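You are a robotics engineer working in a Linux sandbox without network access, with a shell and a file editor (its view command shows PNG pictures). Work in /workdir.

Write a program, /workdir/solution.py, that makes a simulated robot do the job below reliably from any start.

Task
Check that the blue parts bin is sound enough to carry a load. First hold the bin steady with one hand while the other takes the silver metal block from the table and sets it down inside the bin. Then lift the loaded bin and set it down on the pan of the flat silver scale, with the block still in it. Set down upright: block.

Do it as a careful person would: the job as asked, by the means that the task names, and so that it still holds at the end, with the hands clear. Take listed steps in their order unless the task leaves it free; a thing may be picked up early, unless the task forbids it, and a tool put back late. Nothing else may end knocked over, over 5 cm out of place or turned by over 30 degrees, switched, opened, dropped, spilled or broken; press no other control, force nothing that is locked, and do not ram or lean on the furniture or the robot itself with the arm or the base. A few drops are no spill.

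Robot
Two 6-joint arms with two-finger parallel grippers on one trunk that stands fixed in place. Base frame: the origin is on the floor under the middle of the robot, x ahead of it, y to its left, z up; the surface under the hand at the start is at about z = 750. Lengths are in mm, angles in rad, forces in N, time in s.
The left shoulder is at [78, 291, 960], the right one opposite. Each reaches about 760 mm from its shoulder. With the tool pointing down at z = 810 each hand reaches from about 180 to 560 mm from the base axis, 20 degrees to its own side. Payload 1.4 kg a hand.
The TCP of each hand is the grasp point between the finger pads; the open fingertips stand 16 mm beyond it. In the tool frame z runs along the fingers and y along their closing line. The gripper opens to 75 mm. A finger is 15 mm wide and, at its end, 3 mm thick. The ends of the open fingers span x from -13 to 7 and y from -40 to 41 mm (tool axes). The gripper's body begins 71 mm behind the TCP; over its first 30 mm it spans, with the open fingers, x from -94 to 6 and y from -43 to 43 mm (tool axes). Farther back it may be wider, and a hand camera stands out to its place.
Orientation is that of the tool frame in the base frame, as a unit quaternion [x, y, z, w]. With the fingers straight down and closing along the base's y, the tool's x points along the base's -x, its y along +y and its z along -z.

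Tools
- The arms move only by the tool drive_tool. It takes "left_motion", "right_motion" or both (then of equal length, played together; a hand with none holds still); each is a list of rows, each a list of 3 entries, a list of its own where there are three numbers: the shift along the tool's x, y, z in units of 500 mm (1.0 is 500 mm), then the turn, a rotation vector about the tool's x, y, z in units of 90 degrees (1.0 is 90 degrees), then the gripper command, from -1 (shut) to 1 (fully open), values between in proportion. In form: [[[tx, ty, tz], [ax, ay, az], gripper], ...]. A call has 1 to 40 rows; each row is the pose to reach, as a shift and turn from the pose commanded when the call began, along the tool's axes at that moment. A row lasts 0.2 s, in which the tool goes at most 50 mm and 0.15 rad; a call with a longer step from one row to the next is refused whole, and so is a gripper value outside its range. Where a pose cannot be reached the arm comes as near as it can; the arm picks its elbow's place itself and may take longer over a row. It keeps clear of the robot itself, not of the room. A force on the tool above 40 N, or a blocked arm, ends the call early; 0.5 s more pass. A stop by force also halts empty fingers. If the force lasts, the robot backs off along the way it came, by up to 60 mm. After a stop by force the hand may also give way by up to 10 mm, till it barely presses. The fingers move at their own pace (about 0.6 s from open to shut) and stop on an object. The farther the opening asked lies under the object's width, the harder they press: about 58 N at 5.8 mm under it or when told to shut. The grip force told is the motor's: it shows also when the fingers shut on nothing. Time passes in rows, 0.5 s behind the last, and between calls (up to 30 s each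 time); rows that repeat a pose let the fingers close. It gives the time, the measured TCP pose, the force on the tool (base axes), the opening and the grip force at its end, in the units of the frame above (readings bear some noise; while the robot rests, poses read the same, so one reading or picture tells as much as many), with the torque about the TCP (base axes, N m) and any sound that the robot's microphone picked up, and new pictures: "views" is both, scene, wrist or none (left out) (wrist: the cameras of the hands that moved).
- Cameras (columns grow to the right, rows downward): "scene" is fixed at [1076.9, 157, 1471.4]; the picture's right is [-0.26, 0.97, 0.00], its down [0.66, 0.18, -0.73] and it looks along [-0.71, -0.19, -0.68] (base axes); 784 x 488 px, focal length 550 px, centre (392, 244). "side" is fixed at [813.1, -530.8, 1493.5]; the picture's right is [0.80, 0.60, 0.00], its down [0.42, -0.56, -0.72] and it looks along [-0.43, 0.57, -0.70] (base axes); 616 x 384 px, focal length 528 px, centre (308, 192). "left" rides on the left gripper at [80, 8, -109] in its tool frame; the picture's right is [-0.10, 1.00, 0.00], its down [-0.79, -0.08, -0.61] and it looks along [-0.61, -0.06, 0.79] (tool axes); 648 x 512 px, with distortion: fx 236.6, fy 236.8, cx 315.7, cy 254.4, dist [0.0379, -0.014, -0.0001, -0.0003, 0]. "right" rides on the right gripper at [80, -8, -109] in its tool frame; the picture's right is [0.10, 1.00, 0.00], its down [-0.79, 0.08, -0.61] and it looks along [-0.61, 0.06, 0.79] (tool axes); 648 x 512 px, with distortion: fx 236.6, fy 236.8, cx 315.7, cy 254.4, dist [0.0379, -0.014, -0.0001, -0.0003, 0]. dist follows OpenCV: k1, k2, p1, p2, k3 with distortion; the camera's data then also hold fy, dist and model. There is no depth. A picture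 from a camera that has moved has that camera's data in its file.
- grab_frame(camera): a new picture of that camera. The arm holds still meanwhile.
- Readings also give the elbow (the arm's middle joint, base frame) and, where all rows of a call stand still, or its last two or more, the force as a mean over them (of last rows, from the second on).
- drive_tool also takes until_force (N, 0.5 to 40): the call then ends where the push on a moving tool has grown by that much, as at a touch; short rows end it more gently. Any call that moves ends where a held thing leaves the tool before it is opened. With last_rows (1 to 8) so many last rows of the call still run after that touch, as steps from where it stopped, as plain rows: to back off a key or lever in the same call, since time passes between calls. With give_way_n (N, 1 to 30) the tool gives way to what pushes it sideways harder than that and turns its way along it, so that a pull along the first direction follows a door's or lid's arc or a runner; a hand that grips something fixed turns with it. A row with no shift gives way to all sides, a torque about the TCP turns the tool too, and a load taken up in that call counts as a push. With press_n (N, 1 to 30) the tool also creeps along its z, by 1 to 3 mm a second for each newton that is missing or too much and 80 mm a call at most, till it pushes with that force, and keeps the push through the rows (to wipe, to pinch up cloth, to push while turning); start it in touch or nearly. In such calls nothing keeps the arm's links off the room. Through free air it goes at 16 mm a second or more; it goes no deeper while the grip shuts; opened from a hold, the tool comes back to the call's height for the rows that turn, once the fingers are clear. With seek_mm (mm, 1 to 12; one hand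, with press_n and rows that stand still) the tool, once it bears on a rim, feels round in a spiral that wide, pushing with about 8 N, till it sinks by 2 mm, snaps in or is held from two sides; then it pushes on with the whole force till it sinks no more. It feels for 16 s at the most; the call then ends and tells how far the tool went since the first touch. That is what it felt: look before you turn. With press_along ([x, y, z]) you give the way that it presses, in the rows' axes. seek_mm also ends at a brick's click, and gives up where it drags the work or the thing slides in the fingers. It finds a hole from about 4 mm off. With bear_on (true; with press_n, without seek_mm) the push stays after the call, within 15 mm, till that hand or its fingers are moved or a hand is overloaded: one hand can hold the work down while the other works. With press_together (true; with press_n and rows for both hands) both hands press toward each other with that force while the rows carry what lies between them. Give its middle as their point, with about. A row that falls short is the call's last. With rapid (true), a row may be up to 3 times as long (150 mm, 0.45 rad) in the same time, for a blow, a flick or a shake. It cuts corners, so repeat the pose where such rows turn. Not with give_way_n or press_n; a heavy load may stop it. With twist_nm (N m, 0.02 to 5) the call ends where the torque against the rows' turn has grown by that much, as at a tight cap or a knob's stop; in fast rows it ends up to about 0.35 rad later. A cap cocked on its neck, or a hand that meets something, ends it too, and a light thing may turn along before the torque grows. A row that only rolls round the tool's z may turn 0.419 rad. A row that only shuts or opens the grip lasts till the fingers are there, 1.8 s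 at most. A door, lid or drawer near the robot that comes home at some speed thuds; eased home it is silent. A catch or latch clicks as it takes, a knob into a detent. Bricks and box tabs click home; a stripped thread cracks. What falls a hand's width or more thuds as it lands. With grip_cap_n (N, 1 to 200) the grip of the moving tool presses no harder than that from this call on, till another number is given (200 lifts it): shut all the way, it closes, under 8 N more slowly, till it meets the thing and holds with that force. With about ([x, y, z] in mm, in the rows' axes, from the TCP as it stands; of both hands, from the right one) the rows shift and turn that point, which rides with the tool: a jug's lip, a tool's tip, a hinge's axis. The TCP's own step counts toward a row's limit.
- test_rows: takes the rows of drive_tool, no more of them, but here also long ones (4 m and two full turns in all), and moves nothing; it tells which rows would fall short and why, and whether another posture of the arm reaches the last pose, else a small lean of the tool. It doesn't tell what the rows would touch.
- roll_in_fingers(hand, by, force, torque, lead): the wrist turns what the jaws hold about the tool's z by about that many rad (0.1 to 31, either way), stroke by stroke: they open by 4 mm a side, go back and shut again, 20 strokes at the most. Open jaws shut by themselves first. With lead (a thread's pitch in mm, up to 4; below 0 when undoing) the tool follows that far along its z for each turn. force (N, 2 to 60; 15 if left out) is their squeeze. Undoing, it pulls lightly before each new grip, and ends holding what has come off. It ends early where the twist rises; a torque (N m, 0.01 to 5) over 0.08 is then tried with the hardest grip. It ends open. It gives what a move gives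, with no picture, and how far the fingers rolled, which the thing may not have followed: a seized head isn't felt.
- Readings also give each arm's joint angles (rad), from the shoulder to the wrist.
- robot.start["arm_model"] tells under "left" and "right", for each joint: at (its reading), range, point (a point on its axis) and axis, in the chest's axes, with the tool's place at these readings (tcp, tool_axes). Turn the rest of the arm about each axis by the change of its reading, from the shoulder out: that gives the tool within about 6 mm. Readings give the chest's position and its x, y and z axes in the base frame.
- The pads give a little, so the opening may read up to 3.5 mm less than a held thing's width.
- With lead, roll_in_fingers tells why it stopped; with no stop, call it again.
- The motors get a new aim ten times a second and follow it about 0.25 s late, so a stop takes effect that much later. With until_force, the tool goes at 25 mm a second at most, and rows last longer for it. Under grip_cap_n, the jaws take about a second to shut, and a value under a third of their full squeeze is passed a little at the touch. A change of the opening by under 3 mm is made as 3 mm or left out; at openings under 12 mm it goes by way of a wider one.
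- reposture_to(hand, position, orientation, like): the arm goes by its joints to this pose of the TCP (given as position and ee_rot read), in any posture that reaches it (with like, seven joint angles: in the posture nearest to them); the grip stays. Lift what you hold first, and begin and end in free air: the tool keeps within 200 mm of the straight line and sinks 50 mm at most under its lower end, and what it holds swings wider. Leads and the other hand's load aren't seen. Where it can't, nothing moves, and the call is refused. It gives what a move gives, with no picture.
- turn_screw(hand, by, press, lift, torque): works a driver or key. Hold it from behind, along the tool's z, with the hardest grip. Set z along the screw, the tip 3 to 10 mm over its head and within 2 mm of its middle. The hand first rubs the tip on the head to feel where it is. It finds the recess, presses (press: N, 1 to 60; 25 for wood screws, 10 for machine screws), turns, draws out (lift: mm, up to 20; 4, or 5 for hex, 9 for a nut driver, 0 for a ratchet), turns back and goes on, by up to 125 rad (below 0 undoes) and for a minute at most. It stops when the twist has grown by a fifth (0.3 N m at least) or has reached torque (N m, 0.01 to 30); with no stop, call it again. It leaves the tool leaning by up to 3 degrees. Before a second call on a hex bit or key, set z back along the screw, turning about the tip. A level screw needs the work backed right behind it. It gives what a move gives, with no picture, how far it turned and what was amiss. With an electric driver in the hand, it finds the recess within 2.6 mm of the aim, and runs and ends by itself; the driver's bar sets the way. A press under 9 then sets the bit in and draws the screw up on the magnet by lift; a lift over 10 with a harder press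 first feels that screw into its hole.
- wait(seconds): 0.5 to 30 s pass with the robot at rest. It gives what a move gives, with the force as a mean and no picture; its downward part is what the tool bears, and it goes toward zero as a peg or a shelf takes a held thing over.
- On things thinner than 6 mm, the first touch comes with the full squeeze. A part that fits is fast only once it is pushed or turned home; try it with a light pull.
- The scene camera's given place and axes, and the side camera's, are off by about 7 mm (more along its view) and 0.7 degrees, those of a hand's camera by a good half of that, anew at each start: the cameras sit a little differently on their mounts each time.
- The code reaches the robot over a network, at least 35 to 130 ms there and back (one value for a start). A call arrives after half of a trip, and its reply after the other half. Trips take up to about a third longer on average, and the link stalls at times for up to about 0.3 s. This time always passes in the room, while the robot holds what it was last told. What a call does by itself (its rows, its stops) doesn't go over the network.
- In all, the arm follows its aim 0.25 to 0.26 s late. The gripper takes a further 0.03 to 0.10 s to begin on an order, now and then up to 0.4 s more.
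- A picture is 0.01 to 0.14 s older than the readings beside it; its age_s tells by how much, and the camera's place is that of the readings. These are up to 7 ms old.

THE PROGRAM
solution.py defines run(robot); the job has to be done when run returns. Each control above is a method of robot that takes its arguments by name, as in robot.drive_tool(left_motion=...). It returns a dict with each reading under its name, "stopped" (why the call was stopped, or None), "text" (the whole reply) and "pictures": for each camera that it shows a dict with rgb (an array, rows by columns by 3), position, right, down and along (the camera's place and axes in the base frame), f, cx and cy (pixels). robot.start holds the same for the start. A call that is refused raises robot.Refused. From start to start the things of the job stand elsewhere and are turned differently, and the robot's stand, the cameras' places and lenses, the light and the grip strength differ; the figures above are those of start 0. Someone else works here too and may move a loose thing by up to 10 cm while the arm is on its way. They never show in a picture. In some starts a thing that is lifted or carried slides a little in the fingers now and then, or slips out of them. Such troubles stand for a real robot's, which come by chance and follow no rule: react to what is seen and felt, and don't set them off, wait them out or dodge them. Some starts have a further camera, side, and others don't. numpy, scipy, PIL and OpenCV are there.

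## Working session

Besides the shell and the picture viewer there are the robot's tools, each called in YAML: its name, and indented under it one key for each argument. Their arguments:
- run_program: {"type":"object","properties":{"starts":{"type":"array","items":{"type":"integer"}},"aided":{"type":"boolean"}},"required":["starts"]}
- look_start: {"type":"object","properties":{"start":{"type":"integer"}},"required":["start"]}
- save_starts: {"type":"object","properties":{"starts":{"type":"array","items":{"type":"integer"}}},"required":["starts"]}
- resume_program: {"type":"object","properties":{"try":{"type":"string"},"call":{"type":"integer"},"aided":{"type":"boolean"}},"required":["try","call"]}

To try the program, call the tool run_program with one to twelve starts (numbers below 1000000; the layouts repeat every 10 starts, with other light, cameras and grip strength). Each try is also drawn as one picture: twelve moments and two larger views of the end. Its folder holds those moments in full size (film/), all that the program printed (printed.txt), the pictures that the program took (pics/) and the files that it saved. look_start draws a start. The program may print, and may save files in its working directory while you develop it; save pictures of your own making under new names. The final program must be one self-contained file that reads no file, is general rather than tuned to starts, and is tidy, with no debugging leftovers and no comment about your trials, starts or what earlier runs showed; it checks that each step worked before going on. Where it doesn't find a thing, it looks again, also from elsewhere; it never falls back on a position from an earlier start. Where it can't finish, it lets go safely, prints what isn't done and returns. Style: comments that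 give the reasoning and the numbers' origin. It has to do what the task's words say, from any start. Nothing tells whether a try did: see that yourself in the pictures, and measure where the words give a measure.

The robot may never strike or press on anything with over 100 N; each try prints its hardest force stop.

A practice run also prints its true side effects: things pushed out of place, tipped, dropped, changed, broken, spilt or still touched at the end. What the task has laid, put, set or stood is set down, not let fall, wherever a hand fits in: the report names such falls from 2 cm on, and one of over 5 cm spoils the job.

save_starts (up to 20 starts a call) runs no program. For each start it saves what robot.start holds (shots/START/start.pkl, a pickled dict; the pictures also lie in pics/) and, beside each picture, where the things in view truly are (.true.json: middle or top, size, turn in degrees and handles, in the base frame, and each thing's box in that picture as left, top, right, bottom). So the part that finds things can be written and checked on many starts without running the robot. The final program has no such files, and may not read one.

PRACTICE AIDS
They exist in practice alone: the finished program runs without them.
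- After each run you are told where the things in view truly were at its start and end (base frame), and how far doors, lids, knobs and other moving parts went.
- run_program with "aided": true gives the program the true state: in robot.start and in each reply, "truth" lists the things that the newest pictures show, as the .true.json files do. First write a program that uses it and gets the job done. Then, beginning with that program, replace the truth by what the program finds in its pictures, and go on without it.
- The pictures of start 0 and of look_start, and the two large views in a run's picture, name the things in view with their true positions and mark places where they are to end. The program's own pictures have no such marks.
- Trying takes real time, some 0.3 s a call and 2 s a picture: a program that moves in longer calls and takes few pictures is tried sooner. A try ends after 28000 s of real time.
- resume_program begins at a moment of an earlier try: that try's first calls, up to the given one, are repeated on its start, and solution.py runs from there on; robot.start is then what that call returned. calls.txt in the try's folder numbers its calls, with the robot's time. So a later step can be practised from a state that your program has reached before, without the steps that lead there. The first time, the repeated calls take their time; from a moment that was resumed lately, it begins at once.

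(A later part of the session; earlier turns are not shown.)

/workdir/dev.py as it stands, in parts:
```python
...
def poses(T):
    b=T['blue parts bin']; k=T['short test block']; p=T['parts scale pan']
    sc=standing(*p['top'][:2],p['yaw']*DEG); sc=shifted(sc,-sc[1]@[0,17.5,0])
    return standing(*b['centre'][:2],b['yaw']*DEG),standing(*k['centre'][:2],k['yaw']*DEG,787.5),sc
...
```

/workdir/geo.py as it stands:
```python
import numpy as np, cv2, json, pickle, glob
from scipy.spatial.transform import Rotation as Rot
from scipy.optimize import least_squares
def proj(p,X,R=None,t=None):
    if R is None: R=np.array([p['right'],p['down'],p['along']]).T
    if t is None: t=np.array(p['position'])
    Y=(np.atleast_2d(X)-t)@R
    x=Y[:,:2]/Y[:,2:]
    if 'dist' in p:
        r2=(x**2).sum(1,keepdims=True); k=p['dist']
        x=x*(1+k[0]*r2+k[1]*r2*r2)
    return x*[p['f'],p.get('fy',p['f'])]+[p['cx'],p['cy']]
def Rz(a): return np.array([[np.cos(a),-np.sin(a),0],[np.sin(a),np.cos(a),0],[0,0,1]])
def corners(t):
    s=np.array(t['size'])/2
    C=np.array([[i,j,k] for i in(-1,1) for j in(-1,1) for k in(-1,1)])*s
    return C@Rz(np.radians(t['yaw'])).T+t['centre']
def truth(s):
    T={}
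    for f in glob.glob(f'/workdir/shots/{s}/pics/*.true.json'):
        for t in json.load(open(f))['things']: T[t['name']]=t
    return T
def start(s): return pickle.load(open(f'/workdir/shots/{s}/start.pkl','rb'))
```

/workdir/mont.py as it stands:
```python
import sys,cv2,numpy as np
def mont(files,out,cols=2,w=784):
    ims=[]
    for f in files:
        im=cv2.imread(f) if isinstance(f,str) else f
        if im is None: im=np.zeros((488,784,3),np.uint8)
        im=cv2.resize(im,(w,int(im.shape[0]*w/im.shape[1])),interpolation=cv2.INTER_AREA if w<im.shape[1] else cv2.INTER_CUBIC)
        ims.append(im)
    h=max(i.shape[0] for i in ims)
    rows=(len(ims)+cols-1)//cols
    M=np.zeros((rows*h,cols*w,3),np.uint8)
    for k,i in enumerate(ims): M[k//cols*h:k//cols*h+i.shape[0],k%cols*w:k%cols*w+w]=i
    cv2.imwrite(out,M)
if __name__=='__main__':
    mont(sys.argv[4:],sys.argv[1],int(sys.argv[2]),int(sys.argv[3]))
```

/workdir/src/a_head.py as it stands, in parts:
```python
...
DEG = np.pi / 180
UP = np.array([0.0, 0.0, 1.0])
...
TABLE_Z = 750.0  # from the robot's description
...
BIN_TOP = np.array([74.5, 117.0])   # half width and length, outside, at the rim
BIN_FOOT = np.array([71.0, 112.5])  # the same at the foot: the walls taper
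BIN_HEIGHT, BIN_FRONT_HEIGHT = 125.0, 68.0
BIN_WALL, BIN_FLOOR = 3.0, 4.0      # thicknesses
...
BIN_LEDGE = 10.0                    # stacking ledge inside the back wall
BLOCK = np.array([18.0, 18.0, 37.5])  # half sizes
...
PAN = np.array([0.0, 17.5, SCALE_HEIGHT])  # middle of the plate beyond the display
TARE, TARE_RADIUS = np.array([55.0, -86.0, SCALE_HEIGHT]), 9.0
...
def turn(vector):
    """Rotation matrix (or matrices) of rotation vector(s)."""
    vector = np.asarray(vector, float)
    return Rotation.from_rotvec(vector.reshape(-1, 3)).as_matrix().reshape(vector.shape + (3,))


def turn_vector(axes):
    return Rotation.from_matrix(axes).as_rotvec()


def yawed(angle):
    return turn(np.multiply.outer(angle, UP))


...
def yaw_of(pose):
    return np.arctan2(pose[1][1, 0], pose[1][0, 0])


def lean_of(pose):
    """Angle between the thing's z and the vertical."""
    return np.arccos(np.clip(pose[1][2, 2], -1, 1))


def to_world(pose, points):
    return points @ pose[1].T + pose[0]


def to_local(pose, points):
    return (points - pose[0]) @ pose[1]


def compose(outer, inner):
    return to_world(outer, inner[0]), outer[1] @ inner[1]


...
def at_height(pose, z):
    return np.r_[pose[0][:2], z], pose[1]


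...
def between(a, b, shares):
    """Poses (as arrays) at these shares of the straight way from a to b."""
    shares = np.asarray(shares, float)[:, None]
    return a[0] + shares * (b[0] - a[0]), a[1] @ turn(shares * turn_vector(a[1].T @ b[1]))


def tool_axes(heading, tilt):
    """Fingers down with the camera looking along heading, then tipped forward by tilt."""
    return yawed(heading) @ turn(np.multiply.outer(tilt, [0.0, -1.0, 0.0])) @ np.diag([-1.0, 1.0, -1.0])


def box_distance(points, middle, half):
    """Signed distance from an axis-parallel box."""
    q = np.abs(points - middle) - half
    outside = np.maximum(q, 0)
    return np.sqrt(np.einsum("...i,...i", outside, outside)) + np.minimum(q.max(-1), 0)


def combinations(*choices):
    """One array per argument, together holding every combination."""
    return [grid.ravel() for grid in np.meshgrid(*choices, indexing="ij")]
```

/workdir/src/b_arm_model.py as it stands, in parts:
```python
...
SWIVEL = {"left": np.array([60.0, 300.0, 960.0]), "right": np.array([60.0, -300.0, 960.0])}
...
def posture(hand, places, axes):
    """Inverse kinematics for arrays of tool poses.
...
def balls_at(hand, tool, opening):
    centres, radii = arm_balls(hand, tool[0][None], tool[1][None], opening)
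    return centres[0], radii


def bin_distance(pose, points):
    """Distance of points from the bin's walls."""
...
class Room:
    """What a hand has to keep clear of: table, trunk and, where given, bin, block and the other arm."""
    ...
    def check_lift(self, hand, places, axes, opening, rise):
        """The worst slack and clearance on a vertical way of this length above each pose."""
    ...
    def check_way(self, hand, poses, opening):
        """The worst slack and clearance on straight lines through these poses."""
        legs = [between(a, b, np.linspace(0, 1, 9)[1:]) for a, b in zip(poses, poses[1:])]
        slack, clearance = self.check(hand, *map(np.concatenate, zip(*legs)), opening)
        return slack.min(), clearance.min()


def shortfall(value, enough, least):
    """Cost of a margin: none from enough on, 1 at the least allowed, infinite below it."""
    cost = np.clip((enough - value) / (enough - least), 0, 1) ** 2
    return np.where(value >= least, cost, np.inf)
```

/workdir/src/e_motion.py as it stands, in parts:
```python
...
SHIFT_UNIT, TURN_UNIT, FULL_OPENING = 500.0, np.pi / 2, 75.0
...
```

```bash
cd /workdir; cat > src/c_plan.py <<'EOF'


# ---------------------------------------------------------------- planning

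WALL_OPENING = 44.0   # fingers this far apart go over the wall: 20 mm spare a side
WALL_DEPTH = 24.0     # TCP under the rim; deeper, the leaning hand's body would meet the rim
WALL_RISE = 65.0      # from here above the grip the fingertips are 30 mm clear of the rim
CARRY_HEIGHT = 48.0   # bin's foot over the table: 27 mm over the tare button
BLOCK_OPENING = 66.0  # 15 mm spare a side
LOOSE_OPENING = 52.0  # to let go of the block between the bin's walls
BLOCK_DEPTH = 14.0    # TCP under the block's top: the whole pads bear, the body stays over the rim
OVER_RIM = 24.0       # the carried block's foot passes this high over the rim
BLOCK_RISE = BIN_HEIGHT + OVER_RIM
REGRIP_COST = 8.0     # of a hold that will not do for carrying as well
CAMERA = np.array([80.0, 0.0, -109.0])  # on the hand, tool frame
# A free hand waits here, out of the other's way, with its camera on bin and scale.
PARK = {hand: (np.array([330.0, side * 310.0, 1010.0]), tool_axes(-side * 0.7, 0.7))
        for hand, side in (("left", 1), ("right", -1))}


def by_cost(cost, poses, most=None):
    """(cost, pose) of those among arrays of poses that are possible, best first."""
    return [(cost[k], (poses[0][k], poses[1][k])) for k in np.argsort(cost)[:most] if np.isfinite(cost[k])]


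def tare_clearance(scale, places, axes):
    """Gap between the tare button and the foot of the bin, for arrays of bin poses."""
    button = ((to_world(scale, TARE) - places)[:, None] @ axes)[:, 0, :2]
    return box_distance(button, 0, BIN_FOOT) - TARE_RADIUS


def plan_goal(hand, grip, bin_pose, scale):
    """Cost and pose of the best place on the pan for a bin held at grip (tool pose in the bin's frame).

    The bin is longer than the pan, and would cover the tare button in most headings;
    so it is turned, and shifted off the pan's middle as little as the button and the reach allow.
    """
    shifts = np.arange(-42.0, 43.0, 6.0)
    dx, dy, swing = combinations(shifts, shifts, np.arange(-120, 121, 7.5) * DEG)
    places = to_world(scale, PAN + np.c_[dx, dy, 0 * dx])
    axes = yawed(yaw_of(bin_pose) + swing)
    cost = (np.hypot(dx, dy) / 25) ** 2 + 3 * shortfall(tare_clearance(scale, places, axes), 32, 17) + 0.2 * swing**2
    keep = np.isfinite(cost)
    places, axes, cost = places[keep], axes[keep], cost[keep]
    tool = places + axes @ grip[0], axes @ grip[1]
    # The loaded arm sags, so its command has to reach higher than the tool gets.
    slack = np.minimum(posture(hand, *tool)[0], posture(hand, tool[0] + 45 * UP, tool[1])[0])
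    cost = cost + 3 * shortfall(slack, 35, 8)
    best = cost.argmin()
    return cost[best], (places[best], axes[best])


def plan_grips(hand, bin_pose, block):
    """Grips on the bin's side walls, as (cost, tool pose in the bin's frame), best first.

    The hand leans in the plane of the wall: the scale is beyond the reach of one that points down.
    """
    side, way, back, tilt = combinations([-1, 1], [-1, 1], [-30.0, 0.0, 18.0, 30.0, 42.0, 60.0],
                                         np.array([0, 20, 35, 45, 52, 58, 64]) * DEG)
    wall = np.interp(BIN_HEIGHT - WALL_DEPTH, [0, BIN_HEIGHT], [BIN_FOOT[0], BIN_TOP[0]]) - BIN_WALL / 2
    places = np.c_[side * wall, -way * back, np.full(len(side), BIN_HEIGHT - WALL_DEPTH)]
    axes = tool_axes(way * np.pi / 2, tilt)
    room = Room(bin_pose, block, balls_at(OTHER[hand], PARK[OTHER[hand]], FULL_OPENING))
    slack, clearance = room.check_lift(hand, to_world(bin_pose, places), bin_pose[1] @ axes, WALL_OPENING, WALL_RISE)
    # The inner finger must not shut on the post or the ledge at the wall's end; its back is 7 mm from the TCP.
    end = BIN_TOP[1] - BIN_WALL - BIN_LEDGE * (way < 0) - back - WALL_DEPTH * np.tan(tilt) - 7 / np.cos(tilt)
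    # Away from the middle the load twists the wall between the pads.
    cost = 2 * shortfall(slack, 35, 8) + 2 * shortfall(clearance, 12, 3) + 2 * shortfall(end, 32, 16) + (back / 45) ** 2
    return by_cost(cost + 0.5 * tilt**2, (places, axes))


def plan_carries(bin_pose, block, scale):
    """Grips of both hands, as (cost, hand, grip, cost of carrying to the pan by it)."""
    return [(cost, hand, grip, plan_goal(hand, grip, bin_pose, scale)[0])
            for hand in OTHER for cost, grip in plan_grips(hand, bin_pose, block)]


def plan_picks(hand, block, room):
    """Grips on the block, as (cost, tool pose in the block's frame), best first.

    A lying block is taken near its +z end by a hand that leans, so that it can be stood up.
    """
    standing_up = lean_of(block) < np.pi / 4
    tilts = [-15, 0, 15, 25, 35, 45] if standing_up else [-90, -75, -52, -45, 55, 60, 65, 75, 90]
    quarter, tilt = combinations(np.arange(4), np.array(tilts) * DEG)
    places = np.tile([0, 0, BLOCK[2] - BLOCK_DEPTH if standing_up else 12], (len(tilt), 1))
    axes = tool_axes(quarter * np.pi / 2, tilt)
    if not standing_up:
        places = places + 4 * block[1][2]  # a little over its middle, to keep the fingertips off the ground
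    slack, clearance = room.check_lift(hand, to_world(block, places), block[1] @ axes, BLOCK_OPENING, BLOCK_RISE)
    lean = np.arccos(np.clip(-(block[1] @ axes)[:, 2, 2], -1, 1))
    return by_cost(2 * shortfall(slack, 35, 8) + 4 * shortfall(clearance, 25, 4) + lean**2, (places, axes))


def spot_costs(hand, hold, places, axes, room):
    """What it costs to set the block down at arrays of poses; hold is the tool's pose in the block's frame."""
    slack, clearance = room.check_lift(hand, places + axes @ hold[0], axes @ hold[1], LOOSE_OPENING, BLOCK_RISE)
    return 2 * shortfall(slack, 35, 8) + 4 * shortfall(clearance, 25, 7)


def plan_spots(hand, hold, bin_pose, grip, room):
    """Upright block poses in the bin, as (cost, pose), best first."""
    x, y, yaw = combinations(np.arange(-24.0, 25.0, 12.0), np.arange(-66.0, 67.0, 22.0), np.arange(0, 360, 15) * DEG)
    places, axes = to_world(bin_pose, np.c_[x, y, np.full(len(x), BIN_FLOOR + BLOCK[2])]), bin_pose[1] @ yawed(yaw)
    # In line with the carrying hand and near to it, the block twists that grip least.
    twist = ((y - grip[0][1]) / 90) ** 2 + ((x - grip[0][0]) / 200) ** 2
    walls = shortfall(bin_distance(bin_pose, places) - np.hypot(*BLOCK[:2]), 28, 12)
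    return by_cost(spot_costs(hand, hold, places, axes, room) + 2 * walls + twist, (places, axes), 12)


def block_way(block, spot, bin_pose):
    """The block's poses on its way: straight up, across, and over the spot. It rises over the rim only near the bin."""
    track = to_local(bin_pose, between(block, spot, np.linspace(0, 1, 12))[0])
    rise = BLOCK_RISE if box_distance(track[:, :2], 0, BIN_TOP).min() < 65 else OVER_RIM + 10
    return [at_height(pose, TABLE_Z + rise + BLOCK[2]) for pose in (block, spot)]


def plan_transfer(hand, block, bin_pose, room, spots_for):
    """Cost, hold and spot of the best way for this hand to take the block to one of spots_for(hold)."""
    best = np.inf, None, None
    for pick_cost, hold in plan_picks(hand, block, room):
        if pick_cost >= best[0]:
            break
        for spot_cost, spot in spots_for(hold):
            if pick_cost + spot_cost >= best[0]:
                break
            if min(room.check_way(hand, [compose(p, hold) for p in block_way(block, spot, bin_pose)], 2 * BLOCK[0])) > 5:
                best = pick_cost + spot_cost, hold, spot
    return best


def plan_loading(hand, block, bin_pose, grip, room):
    return plan_transfer(hand, block, bin_pose, room, lambda hold: plan_spots(hand, hold, bin_pose, grip, room))


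def plan_hold(bin_pose, block, scale):
    """Which hand holds the bin, and by which grip, so that the other can load the standing block meanwhile."""
    options = sorted(((cost + min(carry, REGRIP_COST), hand, grip) for cost, hand, grip, carry
                      in plan_carries(bin_pose, block, scale)), key=lambda option: option[0])
    able = {hand: bool(plan_picks(OTHER[hand], block, Room(bin_pose))) for hand in OTHER}
    best = np.inf, None, None
    for cost, hand, grip in options:
        if cost + 1.5 >= best[0]:  # loading seldom costs less, so the rest cannot win
            break
        if able[hand]:
            room = Room(bin_pose, other_arm=balls_at(hand, compose(bin_pose, grip), BIN_WALL))
            cost += plan_loading(OTHER[hand], block, bin_pose, grip, room)[0]
            if cost < best[0]:
                best = cost, hand, grip
    return best


def plan_clearing(hand, block, bin_pose, room, bare):
    """Cost, block pose, hold and spot for taking the block to one of the bare places of the table.

    It is stood up there if the grip allows; out of the bin, a lying one can only be laid down again.
    """
    near = np.linalg.norm(bare - block[0][:2], axis=1)
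    roomy = box_distance(to_local(bin_pose, np.c_[bare, 0 * near])[:, :2], 0, BIN_TOP)
    handy = np.abs(np.linalg.norm(bare - SWIVEL[hand][:2], axis=1) - 340)  # the middle of the arm's reach
    place_cost = (near / 150) ** 2 + 3 * shortfall(roomy, 130, 70) + (handy / 80) ** 2
    index, yaw = combinations(np.argsort(place_cost)[:14], np.arange(0, 360, 20) * DEG)

    def spots_for(block, hold):
        spots = []
        for extra, height, axes in ((0, BLOCK[2], yawed(yaw)), (20, BLOCK[0], yawed(yaw) @ block[1])):
            if not extra or lean_of(block) > np.pi / 4:
                places = np.c_[bare[index], np.full(len(index), TABLE_Z + height)]
                # A block that is laid down should point at the shoulder, the way the hand leans best.
                out = (places - SWIVEL[hand]) * [1, 1, 0]
                askew = np.linalg.norm(np.cross(axes[:, :, 2], out), axis=1) / np.linalg.norm(out, axis=1)
                cost = extra * (1 + askew / 4) + place_cost[index] + spot_costs(hand, hold, places, axes, room)
                spots += by_cost(cost, (places, axes), 12)
        return spots

    best = np.inf, None, None, None
    for way in [block] + [(block[0], block[1] @ turn([np.pi, 0, 0]))] * int(lean_of(block) > np.pi / 4):
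        cost, hold, spot = plan_transfer(hand, way, bin_pose, room, lambda hold: spots_for(way, hold))
        if cost < best[0]:
            best = cost, way, hold, spot
    return best


def plan_look(hand, tool, target, rise, room, opening):
    """A tool pose this much higher, with a free way down, whose camera has target clear of the fingers."""
    behind = tool[1][:, 0] * [1, 1, 0] / np.linalg.norm(tool[1][:2, 0])
    options = []
    for back, upright in itertools.product((-30, 0, 30, 60), (-0.25, 0, 0.25, 0.5)):
        pose = tool[0] + rise * UP + back * behind, tool[1] @ turn([0, upright, 0])
        x, _, z = to_local(pose, target) - CAMERA
        slack, clearance = room.check_way(hand, [tool, pose], opening)
        # The picture shows from -0.16 rad off the tool's z; the fingertips come in at 0.57.
        cost = ((np.arctan2(-x, z) - 0.25) / 0.3) ** 2 + max(0, 25 - slack) / 5 + max(0, 20 - clearance) / 3
        options.append((cost + (220 * upright / rise) ** 2 + (back / rise) ** 2 / 4, pose))
    return min(options, key=lambda option: option[0])[1]


def plan_route(hand, start, goal, room, opening):
    """Tool poses by which an empty hand gets to goal: directly, else higher up, else by way of its parking pose."""
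    high = [at_height(pose, max(pose[0][2], PARK[hand][0][2])) for pose in (start, goal)]
    routes = [[goal], [high[0], goal], [high[1], goal], [*high, goal], [PARK[hand], goal], [high[0], PARK[hand], high[1], goal]]
    margins = [min(*room.check_way(hand, [start] + route, opening), 20) - len(route) for route in routes]
    return routes[int(np.argmax(margins))] if max(margins) > -5 else None
EOF
sed -i 's/^TABLE_Z = 750.0  # from the robot.s description/TABLE_Z, FULL_OPENING = 750.0, 75.0  # from the robot'"'"'s description/' src/a_head.py
cat > tplan.py <<'EOF'
from dev import *
tl=lambda R:round(np.degrees(np.arccos(-R[2,2])))
def show(name,B,K,S):
    t=time.time(); c,h,g=plan_hold(B,K,S)
    if h is None: return f'{name} none carry {min([9e9]+[a[0]+a[3] for a in plan_carries(B,K,S)]):.1f} {time.time()-t:.1f}s'
    gc,G=plan_goal(h,g,B,S); room=Room(B,other_arm=balls_at(h,compose(B,g),3))
    lc,hold,spot=plan_loading(OTHER[h],K,B,g,room)
    tp=compose(K,hold); ts=compose(spot,hold); tg=compose(G,g)
    return ' '.join(map(str,(name,'%.1f'%c,h,g[0][:2],tl(g[1]),'goal %.1f'%gc,(to_local(S,G[0])-PAN)[:2],'swing',round(np.degrees(turn_vector(G[1]@B[1].T)[2])),'tare',tare_clearance(S,G[0][None],G[1][None]),'slack',posture(h,tg[0][None]+45*UP,tg[1][None])[0],
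      '| load %.1f'%lc,tl(hold[1]),to_local(B,spot[0])[:2],'pick',np.ravel(room.check_lift(OTHER[h],tp[0][None],tp[1][None],66,147)),'spot',np.ravel(room.check_lift(OTHER[h],ts[0][None],ts[1][None],52,143)),'%.1fs'%(time.time()-t))))
if __name__=='__main__':
    print([posture(h,PARK[h][0][None],PARK[h][1][None])[0] for h in OTHER])
    for s in range(10): print(show(s,*poses(truth(s))))
    print([ (np.round(p[0][:2]).tolist(),round(np.degrees(yaw_of(p)))) for p in poses(truth(7))])
EOF
export OMP_NUM_THREADS=1 OPENBLAS_NUM_THREADS=1; python3 tplan.py
```

```text
[array([64.7]), array([64.7])]
0 5.6 left [-72.3 -18. ] 58 goal 0.5 [ 0. 12.] swing 53 tare [29.7] slack [46.3] | load 4.4 35 [-0. 44.] pick [43.9 25. ] spot [29.4  8.7] 2.2s
1 5.7 left [-72.3  18. ] 58 goal 0.7 [-18.   0.] swing 0 tare [28.8] slack [32.3] | load 4.3 35 [  0. -66.] pick [76. 25.] spot [27.4 12. ] 1.1s
2 8.1 left [-72.3  30. ] 58 goal 1.8 [-24.  -0.] swing 0 tare [25.8] slack [26.2] | load 4.7 35 [  0. -44.] pick [98.3 16.7] spot [18.4 12.8] 0.8s
3 4.9 left [ 72.3 -18. ] 58 goal 0.6 [-18.   0.] swing 0 tare [29.9] slack [37.3] | load 3.7 15 [12. 44.] pick [31.2 17.1] spot [51. 11.] 2.1s
4 5.4 left [72.3 18. ] 58 goal 0.5 [ 0. 12.] swing 52 tare [29.7] slack [46.3] | load 4.3 35 [  0. -44.] pick [59.9 25. ] spot [34.2  8.7] 2.1s
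5 5.1 left [-72.3 -30. ] 58 goal 0.5 [ 0. 12.] swing 68 tare [33.] slack [40.5] | load 3.6 35 [-0. 44.] pick [62.7 25. ] spot [65.5 11. ] 1.4s
6 4.0 left [72.3 18. ] 58 goal 0.8 [ 0. 12.] swing 98 tare [34.] slack [34.3] | load 2.5 25 [-12. -44.] pick [55.1 25. ] spot [37.6 13.5] 1.0s
7 none carry 0.5 1.8s
8 5.5 left [ 72.3 -30. ] 58 goal 1.8 [-30.  -6.] swing 7 tare [28.] slack [30.] | load 2.7 25 [-12.  22.] pick [71.2 25. ] spot [54.3 12.1] 1.5s
9 5.0 left [ 72.3 -30. ] 58 goal 0.4 [-12.   6.] swing -30 tare [29.4] slack [35.9] | load 3.6 35 [-0. 44.] pick [53.1 25. ] spot [53.3 11. ] 3.0s
[([440.0, -71.0], -97), ([486.0, -202.0], 49), ([560.0, 180.0], -90)]
```

```bash
cd /workdir; cat > t7.py <<'EOF'
from tplan import *
B,K,S=poses(truth(7)); room=Room(B)
q,t=combinations(np.arange(4),np.array([-15,0,15,25,35,45])*DEG)
pl=np.tile([0,0,23.5],(len(t),1)); ax=tool_axes(q*np.pi/2,t)
for h in OTHER:
  sl,cl=room.check_lift(h,to_world(K,pl),K[1]@ax,66,149); print(h,sl.reshape(4,-1).round(),cl.reshape(4,-1).round(),sep='\n')
for c,hold in plan_picks('right',K,room): print(round(c,1),tl(hold[1]),[ (round(c,1),to_local(B,p[0])[:2],round(np.degrees(yaw_of(p)))) for c,p in plan_spots('right',hold,B,(np.zeros(3),0),room)[:2]])
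print([(round(c,1),h,g[0][:2],tl(g[1]),round(k,1)) for c,h,g,k in plan_carries(B,K,S) if k<9 and h=='left'][:12])
EOF
python3 t7.py
```

```text
left
[[-153. -161. -171. -178. -186. -195.]
 [-106. -125. -185. -222. -256. -285.]
 [-182. -173. -165. -160. -155. -151.]
 [-258. -207. -149. -108.  -66.  -24.]]
[[30. 30. 30. 30. 30. 30.]
 [30. 30. 30. 30. 30. 30.]
 [30. 30. 30. 30. 30. 30.]
 [30. 30. 30. 30. 30. 30.]]
right
[[ -50.  -20.   35.   62.   89.  111.]
 [   2.   -7.  -20.  -60.  -78.  -91.]
 [ -39.  -46.  -55.  -73.  -87. -100.]
 [ -47.   -9.   27.   46.   65.   84.]]
[[ 30.  30.  -4.  -9.   1.  11.]
 [-16.  30.  30.  30.  30.  30.]
 [ 30.  30.  30.  30.  30.  30.]
 [ 30.  30.  -3.  -9. -12. -14.]]
2.4 45 [(np.float64(0.1), array([  0., -22.]), -7), (np.float64(0.8), array([ -0., -44.]), -7)]
[(np.float64(0.1), 'left', array([-72.3,  -0. ]), 20, np.float64(2.5)), (np.float64(0.2), 'left', array([-72.3,  -0. ]), 35, np.float64(0.3)), (np.float64(0.2), 'left', array([-72.3, -18. ]), 20, np.float64(2.1)), (np.float64(0.3), 'left', array([-72.3, -18. ]), 35, np.float64(0.1)), (np.float64(0.5), 'left', array([-72.3, -18. ]), 45, np.float64(0.1)), (np.float64(0.5), 'left', array([ 72.3, -18. ]), 45, np.float64(0.1)), (np.float64(0.5), 'left', array([-72.3, -30. ]), 20, np.float64(1.6)), (np.float64(0.6), 'left', array([-72.3,  -0. ]), 45, np.float64(0.1)), (np.float64(0.6), 'left', array([ 72.3, -18. ]), 52, np.float64(0.1)), (np.float64(0.6), 'left', array([-72.3, -18. ]), 52, np.float64(0.1)), (np.float64(0.6), 'left', array([-72.3, -30. ]), 35, np.float64(0.1)), (np.float64(0.7), 'left', array([72.3, -0. ]), 45, np.float64(0.1))]
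```

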